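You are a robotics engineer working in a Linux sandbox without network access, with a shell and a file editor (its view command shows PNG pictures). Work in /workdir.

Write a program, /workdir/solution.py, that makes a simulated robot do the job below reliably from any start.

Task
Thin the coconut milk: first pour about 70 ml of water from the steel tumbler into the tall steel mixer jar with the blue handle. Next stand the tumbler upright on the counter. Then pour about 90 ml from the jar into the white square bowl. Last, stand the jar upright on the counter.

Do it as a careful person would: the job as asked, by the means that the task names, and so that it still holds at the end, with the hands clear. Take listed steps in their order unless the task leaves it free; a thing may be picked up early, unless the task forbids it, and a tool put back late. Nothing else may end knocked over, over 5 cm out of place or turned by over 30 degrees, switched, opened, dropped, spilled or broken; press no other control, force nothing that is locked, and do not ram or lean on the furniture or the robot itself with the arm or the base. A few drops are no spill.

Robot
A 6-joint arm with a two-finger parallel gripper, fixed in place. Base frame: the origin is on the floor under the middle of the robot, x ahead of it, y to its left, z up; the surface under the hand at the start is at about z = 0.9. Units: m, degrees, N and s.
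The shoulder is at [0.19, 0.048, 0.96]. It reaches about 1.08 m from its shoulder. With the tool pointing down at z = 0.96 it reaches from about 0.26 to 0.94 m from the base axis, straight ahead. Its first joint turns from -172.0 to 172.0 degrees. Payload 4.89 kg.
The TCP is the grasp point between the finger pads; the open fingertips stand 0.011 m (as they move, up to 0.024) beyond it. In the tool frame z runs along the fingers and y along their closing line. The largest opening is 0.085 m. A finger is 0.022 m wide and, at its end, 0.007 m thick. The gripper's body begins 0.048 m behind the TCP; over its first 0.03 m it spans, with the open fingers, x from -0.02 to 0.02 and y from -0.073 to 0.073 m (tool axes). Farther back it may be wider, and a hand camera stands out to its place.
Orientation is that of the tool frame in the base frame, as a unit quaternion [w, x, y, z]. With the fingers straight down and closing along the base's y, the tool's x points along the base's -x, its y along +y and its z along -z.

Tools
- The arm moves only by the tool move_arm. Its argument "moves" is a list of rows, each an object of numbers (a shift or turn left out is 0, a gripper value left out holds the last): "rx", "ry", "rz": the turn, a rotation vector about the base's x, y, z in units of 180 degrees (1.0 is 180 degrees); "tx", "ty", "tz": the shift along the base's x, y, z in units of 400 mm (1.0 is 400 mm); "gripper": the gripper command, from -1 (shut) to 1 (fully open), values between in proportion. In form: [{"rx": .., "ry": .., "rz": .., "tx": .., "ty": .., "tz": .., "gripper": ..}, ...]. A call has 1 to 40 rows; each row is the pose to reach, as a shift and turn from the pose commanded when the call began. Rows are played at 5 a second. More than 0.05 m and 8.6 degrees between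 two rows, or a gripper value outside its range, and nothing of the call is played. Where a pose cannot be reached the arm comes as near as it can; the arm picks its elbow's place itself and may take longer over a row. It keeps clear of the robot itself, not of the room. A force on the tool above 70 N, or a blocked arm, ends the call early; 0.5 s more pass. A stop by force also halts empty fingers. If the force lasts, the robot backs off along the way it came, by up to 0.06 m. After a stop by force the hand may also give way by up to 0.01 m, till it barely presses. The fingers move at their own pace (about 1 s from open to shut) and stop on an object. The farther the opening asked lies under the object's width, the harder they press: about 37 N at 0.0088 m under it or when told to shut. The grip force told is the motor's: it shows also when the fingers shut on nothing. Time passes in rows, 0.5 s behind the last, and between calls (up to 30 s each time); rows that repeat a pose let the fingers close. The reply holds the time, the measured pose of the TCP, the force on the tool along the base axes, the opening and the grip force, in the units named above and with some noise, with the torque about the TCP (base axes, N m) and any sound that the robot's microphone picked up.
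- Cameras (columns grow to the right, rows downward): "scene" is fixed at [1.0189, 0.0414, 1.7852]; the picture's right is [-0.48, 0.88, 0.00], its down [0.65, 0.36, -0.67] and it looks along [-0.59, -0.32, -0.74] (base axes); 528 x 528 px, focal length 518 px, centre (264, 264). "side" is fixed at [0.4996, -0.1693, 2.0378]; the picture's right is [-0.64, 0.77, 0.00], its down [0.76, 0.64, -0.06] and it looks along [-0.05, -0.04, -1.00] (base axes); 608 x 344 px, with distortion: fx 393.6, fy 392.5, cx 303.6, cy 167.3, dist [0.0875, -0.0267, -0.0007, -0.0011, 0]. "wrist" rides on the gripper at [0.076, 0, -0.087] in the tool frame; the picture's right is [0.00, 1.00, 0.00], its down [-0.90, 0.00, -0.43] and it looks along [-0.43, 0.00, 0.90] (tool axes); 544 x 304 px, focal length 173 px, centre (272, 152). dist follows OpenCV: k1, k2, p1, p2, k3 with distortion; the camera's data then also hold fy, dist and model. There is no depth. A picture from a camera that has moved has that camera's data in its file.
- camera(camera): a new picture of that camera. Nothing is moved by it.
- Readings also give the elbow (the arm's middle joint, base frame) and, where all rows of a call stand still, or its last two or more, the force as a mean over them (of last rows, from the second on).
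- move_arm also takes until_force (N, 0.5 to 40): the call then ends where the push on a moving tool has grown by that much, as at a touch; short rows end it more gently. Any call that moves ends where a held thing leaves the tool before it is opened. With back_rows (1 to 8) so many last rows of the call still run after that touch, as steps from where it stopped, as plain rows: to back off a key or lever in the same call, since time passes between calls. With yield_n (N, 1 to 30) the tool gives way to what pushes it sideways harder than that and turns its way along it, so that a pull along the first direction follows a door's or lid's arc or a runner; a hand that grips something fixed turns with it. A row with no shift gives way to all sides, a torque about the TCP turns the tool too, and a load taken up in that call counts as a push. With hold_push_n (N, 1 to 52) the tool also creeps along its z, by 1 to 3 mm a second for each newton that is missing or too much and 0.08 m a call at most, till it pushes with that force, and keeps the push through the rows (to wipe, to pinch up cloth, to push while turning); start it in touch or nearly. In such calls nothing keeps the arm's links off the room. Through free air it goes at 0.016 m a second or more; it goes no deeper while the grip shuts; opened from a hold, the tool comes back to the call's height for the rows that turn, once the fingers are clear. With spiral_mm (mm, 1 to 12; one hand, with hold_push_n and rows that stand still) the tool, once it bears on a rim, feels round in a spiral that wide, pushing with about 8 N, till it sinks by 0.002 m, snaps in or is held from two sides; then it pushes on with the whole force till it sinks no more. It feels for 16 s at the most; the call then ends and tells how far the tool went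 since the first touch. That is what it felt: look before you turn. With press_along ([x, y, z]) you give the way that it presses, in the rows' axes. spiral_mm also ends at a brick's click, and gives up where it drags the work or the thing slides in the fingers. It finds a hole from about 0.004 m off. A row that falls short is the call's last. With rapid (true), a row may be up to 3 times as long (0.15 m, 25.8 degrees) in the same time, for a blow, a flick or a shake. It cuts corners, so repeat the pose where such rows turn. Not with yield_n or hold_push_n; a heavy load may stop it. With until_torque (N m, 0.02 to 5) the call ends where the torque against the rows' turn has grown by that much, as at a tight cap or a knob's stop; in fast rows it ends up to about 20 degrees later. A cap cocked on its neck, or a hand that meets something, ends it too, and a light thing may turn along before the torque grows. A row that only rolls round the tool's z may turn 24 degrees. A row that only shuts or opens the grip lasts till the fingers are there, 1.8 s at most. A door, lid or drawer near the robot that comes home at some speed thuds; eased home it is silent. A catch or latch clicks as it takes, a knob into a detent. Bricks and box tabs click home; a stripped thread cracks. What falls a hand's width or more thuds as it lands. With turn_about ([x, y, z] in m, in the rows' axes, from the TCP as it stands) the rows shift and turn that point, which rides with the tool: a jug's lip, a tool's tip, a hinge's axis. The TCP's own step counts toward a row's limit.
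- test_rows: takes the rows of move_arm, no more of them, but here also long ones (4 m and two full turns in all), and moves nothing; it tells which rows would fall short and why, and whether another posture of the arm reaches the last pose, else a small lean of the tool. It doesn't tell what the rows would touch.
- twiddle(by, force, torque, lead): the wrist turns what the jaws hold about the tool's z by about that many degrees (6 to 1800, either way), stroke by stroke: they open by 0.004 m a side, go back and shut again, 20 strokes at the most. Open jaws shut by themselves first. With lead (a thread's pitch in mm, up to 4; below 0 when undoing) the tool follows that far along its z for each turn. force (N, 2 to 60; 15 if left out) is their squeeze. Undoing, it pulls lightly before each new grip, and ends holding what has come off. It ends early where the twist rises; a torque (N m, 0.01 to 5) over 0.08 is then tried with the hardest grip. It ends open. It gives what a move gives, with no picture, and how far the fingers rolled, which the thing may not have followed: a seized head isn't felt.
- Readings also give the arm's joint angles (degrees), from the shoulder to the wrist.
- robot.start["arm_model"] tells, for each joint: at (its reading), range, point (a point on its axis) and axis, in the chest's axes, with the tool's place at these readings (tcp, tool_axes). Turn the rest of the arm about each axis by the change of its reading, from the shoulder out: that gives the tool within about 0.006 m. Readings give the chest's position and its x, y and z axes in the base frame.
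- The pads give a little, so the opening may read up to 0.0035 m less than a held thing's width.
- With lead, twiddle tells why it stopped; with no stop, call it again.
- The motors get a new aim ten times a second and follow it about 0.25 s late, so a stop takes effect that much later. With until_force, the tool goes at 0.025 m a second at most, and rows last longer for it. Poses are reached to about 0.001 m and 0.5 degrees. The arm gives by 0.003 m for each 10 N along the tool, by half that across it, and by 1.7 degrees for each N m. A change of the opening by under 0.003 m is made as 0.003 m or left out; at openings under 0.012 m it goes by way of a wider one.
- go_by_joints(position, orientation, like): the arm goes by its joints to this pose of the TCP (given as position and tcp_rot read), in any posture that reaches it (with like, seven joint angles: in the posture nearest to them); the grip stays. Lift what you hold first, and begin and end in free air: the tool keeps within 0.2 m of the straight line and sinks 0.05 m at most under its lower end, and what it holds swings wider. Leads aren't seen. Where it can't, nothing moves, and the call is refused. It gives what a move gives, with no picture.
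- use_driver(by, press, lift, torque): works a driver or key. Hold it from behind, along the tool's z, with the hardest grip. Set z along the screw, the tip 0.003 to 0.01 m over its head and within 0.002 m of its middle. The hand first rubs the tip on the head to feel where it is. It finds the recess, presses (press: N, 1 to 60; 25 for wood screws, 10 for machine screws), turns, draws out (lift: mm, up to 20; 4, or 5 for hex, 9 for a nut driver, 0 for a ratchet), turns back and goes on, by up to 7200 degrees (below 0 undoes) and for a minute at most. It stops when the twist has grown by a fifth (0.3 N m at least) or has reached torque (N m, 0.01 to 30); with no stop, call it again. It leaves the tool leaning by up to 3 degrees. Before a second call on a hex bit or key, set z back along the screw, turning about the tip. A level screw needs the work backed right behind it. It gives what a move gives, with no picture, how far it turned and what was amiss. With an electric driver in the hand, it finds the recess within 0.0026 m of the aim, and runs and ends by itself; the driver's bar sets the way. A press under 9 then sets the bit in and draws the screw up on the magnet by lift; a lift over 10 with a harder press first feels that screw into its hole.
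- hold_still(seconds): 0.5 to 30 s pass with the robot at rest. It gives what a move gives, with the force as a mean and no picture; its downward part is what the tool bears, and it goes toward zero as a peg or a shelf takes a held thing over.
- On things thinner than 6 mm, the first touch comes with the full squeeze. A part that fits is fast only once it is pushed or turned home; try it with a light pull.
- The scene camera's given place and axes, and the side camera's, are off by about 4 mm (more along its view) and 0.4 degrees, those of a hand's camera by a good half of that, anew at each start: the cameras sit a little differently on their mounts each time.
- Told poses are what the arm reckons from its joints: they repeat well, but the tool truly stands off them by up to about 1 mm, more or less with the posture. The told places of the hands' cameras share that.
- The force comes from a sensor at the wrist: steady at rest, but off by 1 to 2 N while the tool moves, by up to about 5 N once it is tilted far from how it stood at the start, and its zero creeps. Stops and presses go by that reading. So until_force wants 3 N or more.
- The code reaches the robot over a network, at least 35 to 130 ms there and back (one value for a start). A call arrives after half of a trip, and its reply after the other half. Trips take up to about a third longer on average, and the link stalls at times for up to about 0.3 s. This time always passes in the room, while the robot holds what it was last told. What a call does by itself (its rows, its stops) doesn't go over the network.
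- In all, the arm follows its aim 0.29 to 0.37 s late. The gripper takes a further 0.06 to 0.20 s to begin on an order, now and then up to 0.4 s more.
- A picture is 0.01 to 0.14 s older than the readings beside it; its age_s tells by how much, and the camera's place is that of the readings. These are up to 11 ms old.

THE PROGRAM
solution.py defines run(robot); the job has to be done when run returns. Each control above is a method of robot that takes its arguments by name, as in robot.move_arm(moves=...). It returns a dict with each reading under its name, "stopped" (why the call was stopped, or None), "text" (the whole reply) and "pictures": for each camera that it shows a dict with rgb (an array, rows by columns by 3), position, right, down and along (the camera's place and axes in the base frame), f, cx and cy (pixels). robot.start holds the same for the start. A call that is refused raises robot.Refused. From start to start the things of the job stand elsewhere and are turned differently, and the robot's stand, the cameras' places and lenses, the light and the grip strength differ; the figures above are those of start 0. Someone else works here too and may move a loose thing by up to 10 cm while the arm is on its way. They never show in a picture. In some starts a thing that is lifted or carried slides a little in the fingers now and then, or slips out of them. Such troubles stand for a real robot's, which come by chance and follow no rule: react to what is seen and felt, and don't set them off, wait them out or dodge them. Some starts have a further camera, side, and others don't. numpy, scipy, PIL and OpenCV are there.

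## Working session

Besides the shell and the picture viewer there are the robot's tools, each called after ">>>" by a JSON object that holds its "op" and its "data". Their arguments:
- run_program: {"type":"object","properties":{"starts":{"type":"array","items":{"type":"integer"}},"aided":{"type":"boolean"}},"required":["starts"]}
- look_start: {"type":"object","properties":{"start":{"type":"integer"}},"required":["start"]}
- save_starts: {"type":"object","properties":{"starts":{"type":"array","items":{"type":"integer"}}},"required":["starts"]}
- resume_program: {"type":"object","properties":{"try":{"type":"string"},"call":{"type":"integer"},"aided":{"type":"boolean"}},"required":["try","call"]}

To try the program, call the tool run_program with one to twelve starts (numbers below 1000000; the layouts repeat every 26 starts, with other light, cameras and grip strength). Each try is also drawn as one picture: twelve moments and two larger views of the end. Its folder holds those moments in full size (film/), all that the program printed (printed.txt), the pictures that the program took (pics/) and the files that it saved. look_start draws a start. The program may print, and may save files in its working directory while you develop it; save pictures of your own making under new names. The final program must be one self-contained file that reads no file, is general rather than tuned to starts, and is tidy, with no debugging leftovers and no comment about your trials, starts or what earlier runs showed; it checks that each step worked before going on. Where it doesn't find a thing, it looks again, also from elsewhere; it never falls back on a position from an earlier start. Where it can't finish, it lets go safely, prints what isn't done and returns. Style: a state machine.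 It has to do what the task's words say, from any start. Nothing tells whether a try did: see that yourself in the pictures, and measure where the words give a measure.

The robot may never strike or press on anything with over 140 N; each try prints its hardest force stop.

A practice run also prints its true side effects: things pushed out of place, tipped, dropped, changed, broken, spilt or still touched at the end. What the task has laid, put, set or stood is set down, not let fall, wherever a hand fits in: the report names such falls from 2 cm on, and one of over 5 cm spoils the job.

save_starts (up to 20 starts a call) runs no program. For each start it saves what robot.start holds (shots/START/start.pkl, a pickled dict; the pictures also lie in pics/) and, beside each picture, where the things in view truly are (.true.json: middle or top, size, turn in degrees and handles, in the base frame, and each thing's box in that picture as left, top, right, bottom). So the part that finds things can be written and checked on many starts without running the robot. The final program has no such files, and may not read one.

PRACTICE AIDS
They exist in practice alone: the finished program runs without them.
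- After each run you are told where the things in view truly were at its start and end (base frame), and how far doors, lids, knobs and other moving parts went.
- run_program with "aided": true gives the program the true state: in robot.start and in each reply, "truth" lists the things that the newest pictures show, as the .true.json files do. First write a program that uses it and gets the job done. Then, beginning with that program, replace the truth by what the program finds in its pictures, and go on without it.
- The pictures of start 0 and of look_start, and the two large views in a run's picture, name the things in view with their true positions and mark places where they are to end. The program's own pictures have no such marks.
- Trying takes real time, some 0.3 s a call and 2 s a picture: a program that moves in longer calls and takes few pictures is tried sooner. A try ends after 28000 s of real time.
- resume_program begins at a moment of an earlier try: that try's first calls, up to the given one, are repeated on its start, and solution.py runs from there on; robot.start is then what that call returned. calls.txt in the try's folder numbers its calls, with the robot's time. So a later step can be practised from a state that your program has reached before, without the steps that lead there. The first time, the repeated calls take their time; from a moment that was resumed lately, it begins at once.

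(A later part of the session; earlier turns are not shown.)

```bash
            views = [self.look_down_on(spot, 0.45)] + self.eyes.fixed_views()
            for _, pose in self.eyes.search(vessel, list(filter(None, views)), COUNTER_AREA)[:2]:
                vessel.pose = pose
                view = self.confirm(vessel)
                if view:
                    return view
        vessel.pose = None
        self.setbacks += 3
        raise Trouble(f"the {vessel.name} is nowhere seen standing upright")

    def holding(self):
        low, high = self.pour.source.gaps
        return low < self.arm.reading["finger_gap"] < high and self.arm.reading["finger_force"] > 5

    def check_grip(self):
        """Sees how the source sits in the fingers now. Gives the view and the source's pose."""
        pour = self.pour
        if not self.holding():
            raise Trouble(f"the {pour.source.name} is not in the fingers")
        for _ in range(2):
            view = self.eyes.view()
            expected = self.arm.pose @ np.linalg.inv(pour.grip)
            support, pose = view.follow(pour.source, expected, pour.grip)
            if support > 0.25:
                pour.grip = between(pose, self.arm.pose)
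                return view, pose
        raise Trouble(f"the {pour.source.name} is not seen in the fingers")

    def check_firm_grip(self):
        view, pose = self.check_grip()
        distance, angle = apart(self.pour.planned_grip, self.pour.grip)
        if distance > 0.018 or angle > 14 * DEG:
            raise Trouble(f"the {self.pour.source.name} has slid in the fingers")
        return view, pose

    def tilt_to(self, tilt):
        pour, start = self.pour, self.pour.tilt
        self.arm.sweep(lambda t: pour.tilted(start + t * (tilt - start)), 0.015, 3 * DEG)
        pour.tilt = tilt

    def gauge(self, low, high, pictures):
        """Reads what the held source contains, or None where its shoreline does not show."""
        view, pose = self.check_grip()
        views = [view] + [self.eyes.view() for _ in range(pictures - 1)]
        amounts = np.arange(max(low, 5), high, 0.5)
        supports = np.array([v.shore_support(self.pour.source, pose, amounts) for v in views])
        if supports.max(1).mean() < 0.12:
            return None
        return float(np.median(amounts[supports.argmax(1)]))

    # -- states

    def survey(self):
        for vessel in self.vessels:
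            places = self.eyes.search(vessel, self.first_views, COUNTER_AREA)
            vessel.pose = places[0][1] if places else None
        return self.inspect

    def inspect(self):
        for vessel in (self.pour.target, self.pour.source):
            if not vessel.inspected:
                self.find(vessel)
        return self.plan

    def plan(self):
        """Picks the grip and the side to pour from; the source stays on the robot's side."""
        pour, options = self.pour, []
        obstacles = self.obstacles(but=pour.source)
        for grip, yaw, cost in pour.source.grips(self.outward(pour.source)):
            for aside in np.arange(-80, 81, 10) * DEG:
                swing = (self.outward(pour.target) + aside - yaw) % (2 * np.pi)
                for turn in (swing, swing - 2 * np.pi):
                    pour.grip, pour.yaw, pour.azimuth = grip, yaw, yaw + turn
                    strain = self.arm.strain(pour.course(), obstacles)
                    detour = 0.05 * abs(turn) + max(abs(aside) - 60 * DEG, 0)
                    options.append((cost + strain + detour, grip, yaw, yaw + turn))
        cost, pour.grip, pour.yaw, pour.azimuth = min(options, key=lambda option: option[0])
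        if cost == np.inf:
            raise Trouble(f"the arm cannot bring the {pour.source.name} to the {pour.target.name}")
        pour.planned_grip, pour.tilt = pour.grip, 0.0
        return self.reach

    def reach(self):
        """Closes in on the source, looking again at every station."""
        pour, source = self.pour, self.pour.source
        self.arm.travel(pour.standoffs()[0], self.obstacles())
        self.arm.set_fingers(source.opening)
        for station in range(len(source.standoffs) + 1):
            if station:
                self.at_source = True
                self.arm.glide((pour.standoffs() + [pour.home() @ pour.grip])[station])
            moved = self.eyes.sight(source, self.eyes.view())
            if moved is None or moved > self.MOVED:
                raise Trouble(f"the {source.name} is no longer where it was")
        if moved > 0.002:
            self.arm.glide(pour.home() @ pour.grip)
        return self.grasp

    def grasp(self):
        self.eyes.sightings.pop(self.pour.source, None)
        self.arm.set_fingers(-1.0)
        if not self.holding():
            self.arm.wait(0.5)
        if not self.holding():
            raise Trouble(f"the fingers missed the {self.pour.source.name}")
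        return self.lift

    def lift(self):
        rise = self.pour.carrying(0)[2, 3] - self.arm.pose[2, 3]
        self.arm.glide(self.pour.carrying(0), stride=rise / 9)
        self.check_firm_grip()
        return self.carry

    def carry(self):
        self.pour.carried = True
        self.arm.sweep(self.pour.carrying, 0.03, 6 * DEG)
        self.check_firm_grip()
        return self.aim

    def aim(self):
        """Makes sure that the target is still in its place."""
        pour, target = self.pour, self.pour.target
        if pour.source.lookout_tilt:
            self.tilt_to(pour.source.lookout_tilt)
        was = place_of(target.pose)
        views = self.eyes.fixed_views() + [self.eyes.view()]
        places = self.eyes.search(target, views, (was[:2] - 0.14, was[:2] + 0.14))
        if places and spread_out(place_of(places[0][1]) - was) > self.MOVED:
            raise Trouble(f"the {target.name} is no longer where it was")
        return self.measure

    def measure(self):
        """Tilts the source, by stages, till the liquid is near the lip, and reads how much it is."""
        pour, source = self.pour, self.pour.source
        rough = self.gauge(*source.fills, 1)
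        if rough is None:
            raise Trouble(f"no liquid is seen in the {source.name}")
        self.tilt_to(source.brimming_tilt(rough) - source.brink)
        self.arm.wait(2)
        pour.content = self.gauge(0.8 * rough - 10, 1.2 * rough + 10, 5) or rough
        return self.tip

    def tip(self):
        pour = self.pour
        tilts = pour.schedule()
        expected = float(pour.source.outflow(pour.content, tilts))
        share = 1 - ease(np.arange(1, len(tilts) + 1) / 8)
        rows = self.arm.join(pour.tilted(tilts), pour.tilted(pour.tilt), share)
        pour.poured += expected
        pour.content -= expected
        pour.rounds += 1
        self.arm.play(rows)
        pour.tilt = tilts[-1]
        return self.check_amount

    def check_amount(self):
        pour = self.pour
        self.arm.wait(3)
        left = self.gauge(pour.content - 40, pour.content + 60, 5)
        if left is not None:
            pour.poured += pour.content - left
            pour.content = left
        return self.bring_back if pour.enough() or pour.rounds >= self.MOST_ROUNDS else self.tip

    def bring_back(self):
        pour = self.pour
        if pour.tilt:
            self.tilt_to(0.0)
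        if pour.carried:
            t = np.linspace(0, 1, 50)
            distance, angle = apart(pour.carrying(t), self.arm.pose)
            start = t[np.argmin(distance + 0.1 * angle)]
            self.arm.sweep(lambda s: pour.carrying(start * (1 - s)), 0.03, 6 * DEG)
            pour.carried = False
        return self.set_down

    def set_down(self):
        pour = self.pour
        self.check_grip()
        self.arm.glide(frame(0.012 * Z) @ pour.home() @ pour.grip)
        if not self.arm.feel_down(0.03, pour.source.landing_force):
            raise Trouble(f"the {pour.source.name} did not meet the counter")
        return self.release

    def release(self):
        source = self.pour.source
        self.arm.set_fingers(source.opening)
        start = self.arm.pose
        for back, up in reversed(source.standoffs):
            self.arm.glide(frame(up * Z) @ start @ frame(-back * Z))
        self.at_source = self.pour.carried = False
        return self.check_standing

    def check_standing(self):
        pour = self.pour
        moved = self.eyes.sight(pour.source, self.eyes.view())
        if moved is None or moved > self.MOVED:
            self.find(pour.source)
        if not pour.enough():
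            spent = pour.rounds >= self.MOST_ROUNDS or self.setbacks > self.MOST_SETBACKS
            return self.give_up if spent else self.inspect
        return self.check_bowl if pour.target is self.bowl else self.close_pour

    def check_bowl(self):
        view = self.find(self.bowl)
        amounts = np.arange(20, 250, 0.5)
        supports = view.shore_support(self.bowl, self.bowl.pose, amounts)
        print(f"The bowl shows {amounts[supports.argmax()]:.0f} ml.")
        return self.close_pour

    def close_pour(self):
        pour = self.pours.pop(0)
        print(f"Poured about {pour.poured:.0f} ml from the {pour.source.name} into the "
              f"{pour.target.name}; the {pour.source.name} stands upright.")
        return self.inspect if self.pours else None

    def recover(self):
        """Puts down what is held, and has everything looked at afresh."""
        for vessel in self.vessels:
            vessel.inspected = False
        if self.at_source and self.holding():
            if self.pour.carried:
                axis = (self.arm.pose @ np.linalg.inv(self.pour.grip))[:3, 2]
                tilt = np.arctan2(dot(axis, heading(self.pour.azimuth)), axis[2])
                self.pour.tilt = tilt if tilt > 10 * DEG else 0.0
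            return self.bring_back
        if self.at_source:
            return self.release
        return self.inspect if self.setbacks <= self.MOST_SETBACKS else self.give_up

    def give_up(self):
        for pour in self.pours:
            print(f"Not done: {pour.wanted} ml from the {pour.source.name} into the "
                  f"{pour.target.name} (about {pour.poured:.0f} ml are poured).")


def run(robot):
    Job(robot).run()
E
cat > t_find.py <<'E'
import sys,pickle,time,json,glob
from main import *
def truth(s):
    T={}
    for f in glob.glob(f'shots/{s}/pics/*.true.json'):
        for t in json.load(open(f))['things']: T[t['name']]=t
    o={}
    for k,n in(('tumbler','steel tumbler'),('jar','mixer jar'),('bowl','square bowl')):
        if n in T: o[k]=(np.array(T[n]['centre'])-(0.027*heading(T[n]['yaw']*DEG) if k=='jar' else 0),T[n]['yaw'])
    return o
if __name__=='__main__':
  for s in map(int,sys.argv[1:]):
    st=pickle.load(open(f'shots/{s}/start.pkl','rb')); t0=time.process_time(); T=truth(s)
    views=[View(p) for p in st['pictures'].values()]; line=f'{s:3d} '
    for v in (Tumbler(),Jar(),Bowl()):
        pl=Eyes.search(v,views,COUNTER_AREA)
        if v.name not in T: line+=f' | unseen {[round(m,2) for m,p in pl[:1]]}'; continue
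        d=[spread_out(place_of(p)-T[v.name][0]) for m,p in pl]
        good=[(m,e) for (m,p),e in zip(pl,d) if e<0.025]; bad=[m for (m,p),e in zip(pl,d) if e>=0.025]
        tp=v.standing(T[v.name][0][:2],T[v.name][1]*DEG)
        per=' '.join('%.2f'%w.settle(v,tp)[0] if w.shows(place_of(tp)) else ' -- ' for w in views).ljust(14)
        line+=' | %s %.2f %2.0fmm bad %.2f [%s]'%('ok ' if d and d[0]<0.025 else 'BAD',good[0][0] if good else 0,good[0][1]*1000 if good else 0,bad[0] if bad else 0,per)
    print(line,'%.1fs'%(time.process_time()-t0),flush=True)
E
export OMP_NUM_THREADS=1 OPENBLAS_NUM_THREADS=1; (python3 t_find.py $(seq 0 15) > /tmp/a.txt 2>&1 &  python3 t_find.py $(seq 26 41) > /tmp/b.txt 2>&1; wait); cat /tmp/a.txt /tmp/b.txt
```

```text
  0  | ok  1.44  4mm bad 0.65 [0.80 0.47 0.77] | ok  1.23  8mm bad 0.24 [0.72 0.53 0.57] | ok  1.33  6mm bad 0.34 [0.66 0.47 0.79] 3.6s
  1  | ok  1.49 11mm bad 0.53 [0.96 0.40 0.73] | ok  1.62  8mm bad 0.16 [0.86 0.58 0.77] | ok  1.83  6mm bad 0.39 [1.11 0.47 0.86] 4.0s
  2  | ok  1.81  3mm bad 0.41 [0.93 0.66 0.82] | ok  1.32  2mm bad 0.15 [0.75 0.58 0.59] | ok  1.33  5mm bad 0.39 [0.72 0.60 0.60] 4.2s
  3  | ok  1.30  8mm bad 0.46 [0.96  --  0.74] | ok  1.57  7mm bad 0.25 [0.80 0.74 0.63] | ok  1.21 10mm bad 0.45 [0.85 0.26 0.71] 4.4s
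  4  | ok  1.25  5mm bad 0.50 [0.79 0.17 0.89] | ok  1.37  5mm bad 0.16 [0.70 0.52 0.75] | ok  1.18  6mm bad 0.28 [0.87 0.30 0.61] 4.6s
  5  | ok  1.35  9mm bad 0.57 [0.87  --  0.88] | ok  1.41  9mm bad 0.12 [0.68 0.59 0.73] | ok  1.28  8mm bad 0.39 [0.58 0.30 1.01] 4.0s
  6  | ok  1.61  2mm bad 0.61 [0.76 0.60 0.85] | ok  1.16  4mm bad 0.26 [0.58 0.39 0.78] | ok  1.52  3mm bad 0.58 [0.86 0.39 0.85] 5.0s
  7  | ok  2.05 15mm bad 0.73 [1.03 0.84 0.77] | ok  1.68  5mm bad 0.26 [0.81 0.60 0.86] | ok  1.03  1mm bad 0.46 [0.59 0.29 0.67] 4.5s
  8  | ok  1.32  9mm bad 0.38 [0.88  --  0.84] | ok  1.53  3mm bad 0.12 [0.74 0.50 0.88] | ok  1.64 12mm bad 0.43 [1.00 0.34 0.90] 5.2s
  9  | ok  1.94  5mm bad 0.48 [0.94 0.70 0.89] | ok  1.20  5mm bad 0.21 [0.68 0.47 0.65] | ok  1.88  4mm bad 0.70 [0.96 0.55 0.98] 4.2s
 10  | ok  1.84  1mm bad 0.65 [0.79 0.82 0.83] | ok  1.61  5mm bad 0.09 [0.78 0.54 0.90] | ok  1.33  4mm bad 0.28 [0.62 0.68 0.63] 5.8s
 11  | ok  1.91  4mm bad 0.88 [0.93 0.66 0.92] | ok  1.49  2mm bad 0.19 [0.77 0.58 0.74] | ok  1.92  4mm bad 0.64 [0.94 0.62 0.96] 4.4s
 12  | ok  2.08  4mm bad 0.77 [0.90 0.79 0.99] | ok  1.62  8mm bad 0.17 [0.83 0.59 0.78] | ok  1.73  8mm bad 0.52 [0.87 0.60 0.83] 4.6s
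 13  | ok  1.33  3mm bad 0.46 [0.86  --  0.87] | ok  1.79  3mm bad 0.13 [0.62 0.90 0.86] | ok  1.38  4mm bad 0.52 [0.83 0.42 0.72] 4.5s
 14  | ok  1.22  7mm bad 0.44 [1.00 0.62     ] | ok  1.10  8mm bad 0.20 [0.85 0.65     ] | ok  0.49  5mm bad 0.26 [0.40 0.50     ] 1.7s
 15  | ok  1.23  6mm bad 0.43 [0.92 0.21 0.66] | ok  1.53  8mm bad 0.21 [0.73 0.64 0.76] | ok  1.66  6mm bad 0.46 [0.97 0.64 0.65] 3.8s
 26  | ok  1.11  3mm bad 0.40 [1.03 0.48     ] | ok  1.19  0mm bad 0.28 [0.83 0.76     ] | ok  0.46  2mm bad 0.27 [0.67 0.19     ] 2.1s
 27  | ok  1.29  6mm bad 0.52 [0.79  --  0.90] | ok  1.68  2mm bad 0.12 [0.77 0.60 0.90] | ok  1.50  4mm bad 0.46 [0.64 0.41 1.06] 3.8s
 28  | ok  1.82  1mm bad 0.79 [0.83 0.71 0.88] | ok  1.36  5mm bad 0.09 [0.68 0.52 0.76] | ok  1.91  6mm bad 0.39 [0.90 0.65 0.96] 3.7s
 29  | ok  1.51 14mm bad 0.39 [0.89 0.53 0.69] | ok  1.29  8mm bad 0.21 [0.78 0.40 0.71] | ok  1.32  4mm bad 0.31 [0.70 0.45 0.76] 5.5s
 30  | ok  1.79  8mm bad 0.50 [0.82 0.66 0.92] | ok  1.49  7mm bad 0.27 [0.70 0.61 0.78] | ok  1.61  7mm bad 0.46 [0.78 0.50 0.94] 4.5s
 31  | ok  1.09  2mm bad 0.47 [0.64  --  0.85] | ok  1.40  2mm bad 0.17 [0.70 0.67 0.62] | ok  1.38  2mm bad 0.43 [0.57 0.70 0.72] 4.5s
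 32  | ok  2.03  1mm bad 0.51 [1.04 0.65 0.93] | ok  2.03  3mm bad 0.20 [0.78 0.92 0.92] | ok  1.85  0mm bad 0.40 [0.80 0.64 1.01] 5.0s
 33  | ok  1.59 10mm bad 0.53 [0.95 0.45 0.79] | ok  1.37  5mm bad 0.14 [0.59 0.62 0.76] | ok  1.38  2mm bad 0.50 [0.65 0.59 0.75] 4.8s
 34  | ok  1.77  2mm bad 0.37 [0.80 0.65 0.92] | ok  1.27  3mm bad 0.18 [0.64 0.45 0.78] | ok  1.14  8mm bad 0.24 [0.62 0.45 0.66] 4.9s
 35  | ok  1.82 11mm bad 0.43 [0.87 0.71 0.84] | ok  1.42 11mm bad 0.21 [0.74 0.54 0.73] | ok  1.30 11mm bad 0.44 [0.82 0.46 0.61] 5.7s
 36  | ok  1.57  4mm bad 0.46 [0.77 0.50 0.90] | ok  1.62  6mm bad 0.16 [0.75 0.80 0.66] | ok  0.70  4mm bad 0.31 [0.54 0.30 0.45] 6.2s
 37  | ok  1.82  6mm bad 0.47 [0.84 0.60 0.98] | ok  1.49  7mm bad 0.29 [0.76 0.51 0.83] | ok  1.73  4mm bad 0.37 [1.05 0.57 0.70] 4.7s
 38  | ok  1.89  3mm bad 0.48 [0.86 0.82 0.80] | ok  1.70  6mm bad 0.19 [0.76 0.83 0.72] | ok  1.61  5mm bad 0.52 [0.59 0.67 0.96] 4.3s
 39  | ok  1.44 10mm bad 0.48 [1.04  --  0.79] | ok  1.41  4mm bad 0.28 [0.70 0.64 0.67] | ok  0.46  9mm bad 0.24 [0.65 0.17 0.48] 4.2s
 40  | ok  1.08  6mm bad 0.44 [0.84 0.64     ] | ok  0.75 11mm bad 0.19 [0.64 0.50     ] | ok  0.42  7mm bad 0.29 [0.68 0.15     ] 1.9s
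 41  | ok  1.35  3mm bad 0.45 [0.84 0.30 0.79] | ok  1.65  8mm bad 0.14 [0.66 0.81 0.77] | ok  1.79  7mm bad 0.58 [0.91 0.85 0.63] 3.8s
```

```bash
cd /workdir; ls; wc main.py; sed -n 1,420p main.py
```

```text
c1.py
c10.py
c2.py
c3.py
c4.py
c5.py
c6.py
c7.py
c8.py
c9.py
crop.py
dev
main.py
mont.py
pics
runs
shots
show.py
solution.py
start0
summ.py
t_find.py
view
zoom.py
 1029  5381 45743 main.py
"""Thins the coconut milk: water from the tumbler into the jar, then from the jar into the bowl.

The vessels are found, and followed in the fingers, by matching their outlines to the edges in
the pictures. What a vessel holds is read from the shoreline of its liquid, and a model of the
flow over the lip gives the tilt that lets out the wanted amount. Poses are 4 x 4 matrices. A
vessel's frame has its origin in the middle of the rim, z up its axis and x toward the lip.
"""
import itertools

import cv2
import numpy as np
from scipy.spatial.transform import Rotation

DEG = np.pi / 180
X, Y, Z = np.eye(3)
COUNTER = 0.9
COUNTER_AREA = ((0.25, -1.0), (1.05, 0.45))
ROW_SECONDS = 0.2
ROWS_PER_CALL = 40


class Trouble(Exception):
    """A step did not work as it should."""


# ---------------------------------------------------------------- geometry

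def unit(vectors):
    return vectors / np.linalg.norm(vectors, axis=-1, keepdims=True)


def dot(a, b):
    return (a * b).sum(-1)


def heading(angle):
    return np.stack([np.cos(angle), np.sin(angle), np.zeros_like(angle, float)], -1)


def bearing(vector):
    return np.arctan2(vector[..., 1], vector[..., 0])


def spread_out(vector):
    """The horizontal length of a vector."""
    return np.hypot(vector[..., 0], vector[..., 1])


def ease(t):
    t = np.clip(t, 0, 1)
    return t * t * (3 - 2 * t)


def frame(shift=(0, 0, 0), turn=(0, 0, 0)):
    """Poses from shifts and rotation vectors."""
    shift, turn = np.broadcast_arrays(np.array(shift, float), np.array(turn, float))
    poses = np.zeros(shift.shape[:-1] + (4, 4))
    turns = Rotation.from_rotvec(turn.reshape(-1, 3).copy()).as_matrix()
    poses[..., :3, :3] = turns.reshape(shift.shape + (3,))
    poses[..., :3, 3] = shift
    poses[..., 3, 3] = 1
    return poses


def place_of(pose):
    return pose[..., :3, 3]


def turn_of(pose):
    return Rotation.from_matrix(pose[..., :3, :3]).as_rotvec()


def between(a, b):
    """Pose b in the frame of pose a."""
    return np.linalg.inv(a) @ b


def apart(a, b):
    """The distance and the angle between poses."""
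    step = between(a, b)
    return np.linalg.norm(place_of(step), axis=-1), np.linalg.norm(turn_of(step), axis=-1)


def transform(poses, points):
    """All of the points under each of the poses."""
    moved = points.reshape(-1, 3) @ poses[..., :3, :3].swapaxes(-1, -2) + poses[..., None, :3, 3]
    return moved.reshape(poses.shape[:-2] + points.shape)


def pointing(azimuth, pitch):
    """The tool pitched down toward an azimuth, with its camera on the upper side."""
    return frame(turn=azimuth * Z) @ frame(turn=(np.pi / 2 + pitch) * Y) @ frame(turn=np.pi * Z)


def dashes(points, directions):
    """Short line segments through the points."""
    return np.stack([points - 2e-4 * directions, points + 2e-4 * directions], -2)


def links(points):
    """The line segments of a closed curve."""
    return np.stack([points, np.roll(points, 1, -2)], -2)


def compass(count):
    return heading((np.arange(count) + 0.5) * 2 * np.pi / count)


# ---------------------------------------------------------------- the vessels

class Vessel:
    """Lengths are in m and amounts in ml."""
    pose = None
    inspected = False
    yaws = (0.0,)
    yaw_spread = 0.0

    def standing(self, xy, yaw=0.0):
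        places = np.concatenate([xy, np.full(np.shape(xy)[:-1] + (1,), self.top)], -1)
        return frame(places, yaw * Z)

    def could_be_at(self, view, poses):
        return np.ones(len(poses), bool)

    def obstacles(self):
        """Upright cylinders round the vessel, as x, y, top and radius."""
        return [(*place_of(self.pose), self.radius)]


class Cone(Vessel):
    """A round vessel with a straight, tapering wall."""

    def rim(self):
        return links(self.radius * compass(32))

    def outline(self, eye):
        """The edges that show from a point in the vessel's frame."""
        out = compass(96)
        along = np.cross(Z, out)
        bead = (self.radius - self.bead) * out - 0.7 * self.bead * Z
        parts = [dashes(bead + self.bead * unit(np.cross(along, eye - bead)), along),
                 dashes(self.mouth * out, along)]
        wall_at_eye = self.wall + self.taper * eye[2]
        for radius, depth in self.hoops:
            parts.append(dashes(radius * out - depth * Z, along)[out @ eye > wall_at_eye])
        if wall_at_eye < spread_out(eye):
            z = -self.depth * np.linspace(0.3, 0.97, 16)[:, None]
            for side in (-1, 1):
                flank = heading(bearing(eye) + side * np.arccos(wall_at_eye / spread_out(eye)))
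                parts.append(dashes((self.wall + self.taper * z) * flank + z * Z,
                                    self.taper * flank + Z))
        return np.concatenate(parts)

    def amount(self, tilt, level):
        """What the tilted vessel holds up to a level above the middle of its rim."""
        tilt, level = np.maximum(tilt, 0.01)[..., None], np.asarray(level)[..., None]
        z = -self.depth * (np.arange(200) + 0.5) / 200
        r = self.bore + self.taper * z
        cut = np.clip((level - z * np.cos(tilt)) / (r * np.sin(tilt)), -1, 1)
        areas = r * r * (np.arccos(-cut) + cut * np.sqrt(1 - cut * cut))
        return 1e6 * self.depth * areas.mean(-1)

    def capacity(self, tilt):
        return self.amount(tilt, -self.bore * np.sin(tilt))

    def brimming_tilt(self, amount):
        tilts = np.arange(88, 0, -0.5) * DEG
        return np.interp(amount, self.capacity(tilts), tilts)

    def outflow(self, amount, tilts):
        """What runs over the lip, as over a weir, while the vessel goes through rows of tilts."""
        left = np.full(tilts.shape[1:], amount, float)
        for room in self.capacity(tilts):
            excess = np.maximum(left - room, 0)
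            left -= excess - excess / (1 + self.weir * ROW_SECONDS * excess)
        return amount - left

    def shore(self, up, levels, eye):
        """The liquid's edge for each level, and which parts of it show through the mouth."""
        out = compass(240)
        z = (levels[:, None] - self.bore * out @ up) / (self.taper * out @ up + up[2])
        points = (self.bore + self.taper * z)[..., None] * out + z[..., None] * Z
        crossing = eye + (points - eye) * (eye[2] / (eye[2] - np.minimum(z, 0)))[..., None]
        shows = (z < -0.001) & (z > -self.depth) & (spread_out(crossing) < self.mouth - 0.0015)
        return links(points), shows

    def pouring(self, target, azimuth, tilts):
        """Poses that keep the lip over the target and the body just clear of what is below."""
        tilts = np.asarray(tilts, float)[..., None]
        ahead, height = self.lip_course(tilts, target.top)
        lip = place_of(target.pose) * (1, 1, 0) + ahead * heading(azimuth) + height * Z
        return frame(lip, azimuth * Z) @ frame(turn=tilts * Y) @ frame(-self.radius * X)

    def foot_below_lip(self, tilts):
        return self.height * np.cos(tilts) - (self.radius - self.hoops[-1][0]) * np.sin(tilts)


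class Tumbler(Cone):
    name = "tumbler"
    height, radius, bead, mouth = 0.105, 0.0377, 0.0, 0.0357
    wall, bore, taper, depth = 0.037, 0.0355, 0.06, 0.101
    hoops = ((0.031, 0.1),)
    top = COUNTER + height
    fills = (75, 280)
    weir = 0.04
    opening, gaps = 1.0, (0.06, 0.078)
    standoffs = ((0.10, 0.08), (0.075, 0.0))
    landing_force = 4
    lookout_tilt, brink, cutoff, steepest = 32 * DEG, 10 * DEG, 12 * DEG, 82 * DEG

    def grips(self, outward):
        """Ways to take it, as the tool in its frame, its yaw and a cost: round the middle."""
        grip = frame(-0.05 * Z) @ pointing(0, 28 * DEG) @ frame(-0.006 * Z)
        return [(grip, outward + aside * DEG, abs(aside) / 500) for aside in range(-70, 71, 10)]

    def lip_course(self, tilts, rim):
        clearance = np.interp(tilts, (35 * DEG, 55 * DEG), (0.045, 0.012))
        return 0.012, rim + np.maximum(clearance + self.foot_below_lip(tilts), 0.035)


class Jar(Cone):
    name = "jar"
    height, radius, bead, mouth = 0.215, 0.072, 0.0019, 0.0691
    wall, bore, taper, depth = 0.0713, 0.0701, 0.09, 0.164
    hoops = ((0.061, 0.164), (0.052, 0.215))
    top = COUNTER + height
    fills = (150, 1200)
    weir = 0.005
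    opening, gaps = 0.0, (0.0012, 0.011)
    standoffs = ((0.08, 0.0),)
    landing_force = 10
    lookout_tilt, brink, cutoff, steepest = 0.0, 6 * DEG, 7 * DEG, 74 * DEG

    def grips(self, outward):
        """Ways to take it: by the rim next to the handle, opposite the lip."""
        handle = bearing(self.pose[:3, 0])
        on_wall = frame((-0.066, 0, -0.02)) @ pointing(0, 85.5 * DEG)
        return [(on_wall @ frame(turn=side * DEG * Z) @ frame(turn=lean * DEG * Y),
                 handle + (180 + beside) * DEG, abs(lean) / 50)
                for side, lean, beside in itertools.product((-90, 90), (-10, 0, 15, 30), (-45, 45))]

    def lip_course(self, tilts, rim):
        clearance = np.interp(tilts, (0, 50 * DEG), (0.06, 0.025))
        over_counter = COUNTER + clearance + self.foot_below_lip(tilts)
        over_rim = rim + 0.012 + 0.085 / np.tan(np.maximum(tilts, 45 * DEG) + self.taper)
        return np.interp(tilts, (0, 50 * DEG), (-0.11, -0.008)), np.maximum(over_counter, over_rim)

    def obstacles(self):
        return super().obstacles() + [(*transform(self.pose, np.array([0.105, 0, -0.01])), 0.025)]

    def find_handle(self, view):
        """Turns the jar's frame toward its blue handle, given a view from above."""
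        angles = np.arange(0, 360, 3) * DEG
        patch = np.array(list(itertools.product((0.088, 0.1, 0.112), (-0.012, 0, 0.012), [-0.02])))
        poses = frame(place_of(self.pose), angles[:, None] * Z)
        red, green, blue = view.colours(transform(poses, patch)).T
        share = (blue > 1.25 * red + 12).mean(0)
        if share.max() < 0.5:
            return False
        near = np.cos(angles - angles[share.argmax()]) > 0.85
        self.pose = frame(place_of(self.pose), bearing((share * near) @ heading(angles)) * Z)
        return True


class Bowl(Vessel):
    name = "bowl"
    radius, depth = 0.082, 0.053
    top = COUNTER + 0.06
    yaws = np.arange(0, 180, 12) * DEG
    yaw_spread = 4 * DEG

    @staticmethod
    def ring(inset, z, count=96):
        """A rounded rectangle that lies so far inside the rim's outer edge."""
        out = compass(count)
        a, b, r = 0.0676 - inset, 0.0623 - inset, 0.024 - 0.38 * inset
        c, s = np.abs(out[:, 0]), np.abs(out[:, 1])
        to_hub, past_hub = (a - r) * c + (b - r) * s, (a - r) * s - (b - r) * c
        corner = to_hub + np.sqrt(np.maximum(r * r - past_hub ** 2, 0))
        reach = np.where(a * s < (b - r) * c, a / c, np.where(b * c < (a - r) * s, b / s, corner))
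        return reach[..., None] * out + np.asarray(z)[..., None] * Z

    @staticmethod
    def inset(z):
        return 0.0075 - 0.357 * z

    def rim(self):
        return links(self.ring(0, -0.001, 32))

    def outline(self, eye):
        floor, shows = self.shore(Z, np.array([-0.0504]), eye)
        return np.concatenate([links(self.ring(0, -0.001)), links(self.ring(0.0075, -0.001, 48)),
                               floor[shows][::2]])

    def could_be_at(self, view, poses):
        colours = view.colours(transform(poses, 0.048 * compass(8)))
        white = (colours.min(-1) > 70) & (colours.min(-1) > 0.7 * colours.max(-1))
        return white.mean(-1) > 0.7

    def amount(self, tilt, level):
        z = np.linspace(-self.depth, level, 20)
        inset = self.inset(z)
        areas = 4 * (0.0676 - inset) * (0.0623 - inset) - (4 - np.pi) * (0.024 - 0.38 * inset) ** 2
        return 1e6 * (level + self.depth) * areas.mean(0)

    def shore(self, up, levels, eye):
        z = levels[:, None]
        points = self.ring(self.inset(z), z)
        crossing = eye + (points - eye) * (eye[2] / (eye[2] - z))[..., None]
        return links(points), (np.abs(crossing[..., :2]) < (0.058, 0.053)).all(-1)


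# ---------------------------------------------------------------- seeing

class View:
    """One picture with its camera. A support is a measure, up to about 1, of how well
    the picture's edges bear out some lines."""

    def __init__(self, picture, mount=np.eye(4)):
        self.rgb = np.asarray(picture["rgb"], np.float32)
        axes = np.column_stack([picture["right"], picture["down"], picture["along"]])
        self.told = frame(picture["position"], Rotation.from_matrix(axes).as_rotvec())
        self.pose = self.told @ mount
        self.focal = np.float32([picture["f"], picture.get("fy") or picture["f"]])
        self.centre = np.float32([picture["cx"], picture["cy"]]) - 0.5
        self.distortion = picture.get("dist")
        self.edge_maps = {0: self.thin_edges()}

    def thin_edges(self):
        """Edges at double size, as their strength times cosine and sine of twice their angle."""
        image = cv2.resize(np.sqrt(self.rgb + 8), None, fx=2, fy=2, interpolation=cv2.INTER_CUBIC)
        image = cv2.GaussianBlur(4 * image, (0, 0), 1.3)
        planes = np.dstack([image.mean(2), 0.35 * (image[..., 0] - image[..., 2])])
        doubled = ((cv2.Sobel(planes, -1, 1, 0) + 1j * cv2.Sobel(planes, -1, 0, 1)) ** 2).sum(2)
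        slope = np.sqrt(doubled)
        size = np.abs(slope)
        crest = cv2.Canny(np.int16(200 * slope.real), np.int16(200 * slope.imag), 1, 1,
                          L2gradient=True) > 0
        doubled *= crest / ((size + 3) * (np.maximum(abs(slope.real), abs(slope.imag)) + 1e-6))
        return np.dstack([doubled.real, doubled.imag]).astype(np.float32)

    def pixels(self, points):
        camera = np.float32(self.pose)
        rays = (np.float32(points) - place_of(camera)) @ camera[:3, :3]
        flat = rays[..., :2] / np.maximum(rays[..., 2:], 1e-3)
        if self.distortion is not None:
            k1, k2, _, _, k3 = np.float32(self.distortion)
            r2 = np.minimum(dot(flat, flat), 1.5)[..., None]
            flat = flat * (1 + r2 * (k1 + r2 * (k2 + r2 * k3)))
        return flat * self.focal + self.centre

    def shows(self, points):
        pixels = self.pixels(points)
        return ((pixels > 0) & (pixels < self.rgb.shape[1::-1])).all(-1)

    @staticmethod
    def sample(image, pixels):
        rows = pixels.reshape(-1, pixels.shape[-2], 2)
        parts = [cv2.remap(image, rows[i:i + 30000], None, cv2.INTER_LINEAR)
                 for i in range(0, len(rows), 30000)]
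        return np.concatenate(parts).reshape(pixels.shape[:-1] + (-1,))

    def colours(self, points):
        return self.sample(self.rgb, self.pixels(points))

    def support(self, lines, blur):
        if blur not in self.edge_maps:
            self.edge_maps[blur] = 5 * blur * cv2.GaussianBlur(self.edge_maps[0], (0, 0), 2 * blur)
        start, end = self.pixels(lines[..., 0, :]), self.pixels(lines[..., 1, :])
        edges = self.sample(self.edge_maps[blur], start + end + 0.5)
        u, v = np.moveaxis(end - start, -1, 0)
        return (edges[..., 0] * (v * v - u * u) - edges[..., 1] * 2 * u * v) / (u * u + v * v + 1e-9)

    def match(self, poses, lines, blur):
        return self.support(transform(np.float32(poses), np.float32(lines)), blur).mean(-1)

    def eye_in(self, pose):
        return place_of(between(pose, self.pose))

    def refine(self, vessel, pose, spread, blurs, seed=0):
        """The best supported pose near a guess, by an ever narrower random search."""
        lines = vessel.outline(self.eye_in(pose))
        random = np.random.default_rng(seed)
        mean, scatter = np.zeros(6), np.diag(spread)
        for blur in blurs:
            steps = mean + random.standard_normal((160, 6)) @ scatter
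            supports = self.match(pose @ frame(steps[:, :3], steps[:, 3:]), lines, blur)
            best = steps[np.argsort(-supports)[:16]]
            offsets = best - (mean + best.mean(0)) / 2
            scatter = np.linalg.qr(np.vstack([0.23 * offsets, 0.39 * scatter]), mode="r")
            mean = best.mean(0)
        pose = pose @ frame(mean[:3], mean[3:])
        return float(self.match(pose, lines, blurs[-1])), pose

    def guesses(self, vessel, area, count):
        """The likeliest poses of a standing vessel within an area, by its rim alone."""
        (x0, y0), (x1, y1) = area
        grid = np.mgrid[x0:x1:0.005, y0:y1:0.005].reshape(2, -1).T
        grid = grid[self.shows(place_of(vessel.standing(grid)))]
        if len(grid):
            grid = grid[vessel.could_be_at(self, vessel.standing(grid))]
        if not len(grid):
            return []
        poses = np.concatenate([vessel.standing(grid, yaw) for yaw in vessel.yaws])
        supports = self.match(poses, vessel.rim(), 3 if self.pose[2, 3] < vessel.top + 0.3 else 1.5)
        found = []
        while len(found) < count and supports.max() > 0:
            found.append(poses[supports.argmax()])
            supports[spread_out(place_of(poses) - place_of(found[-1])) < 0.02] = 0
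        return found

    def settle(self, vessel, pose):
        """Refines a standing pose in a distant view."""
        spread = (0.004, 0.004, 0, 0, 0, vessel.yaw_spread)
        return self.refine(vessel, pose, spread, (1.5, 1.5, 0.8, 0.8))

    def pinpoint(self, vessel, pose):
        """Refines a standing pose in a close view, where the size tells the distance."""
        spread = (0.003, 0.003, 0.003, 0, 0, vessel.yaw_spread)
        blurs = (3, 3, 1.5, 1.5, 1.5, 0.8, 0.8, 0.8, 0.5, 0.5, 0.5)
```

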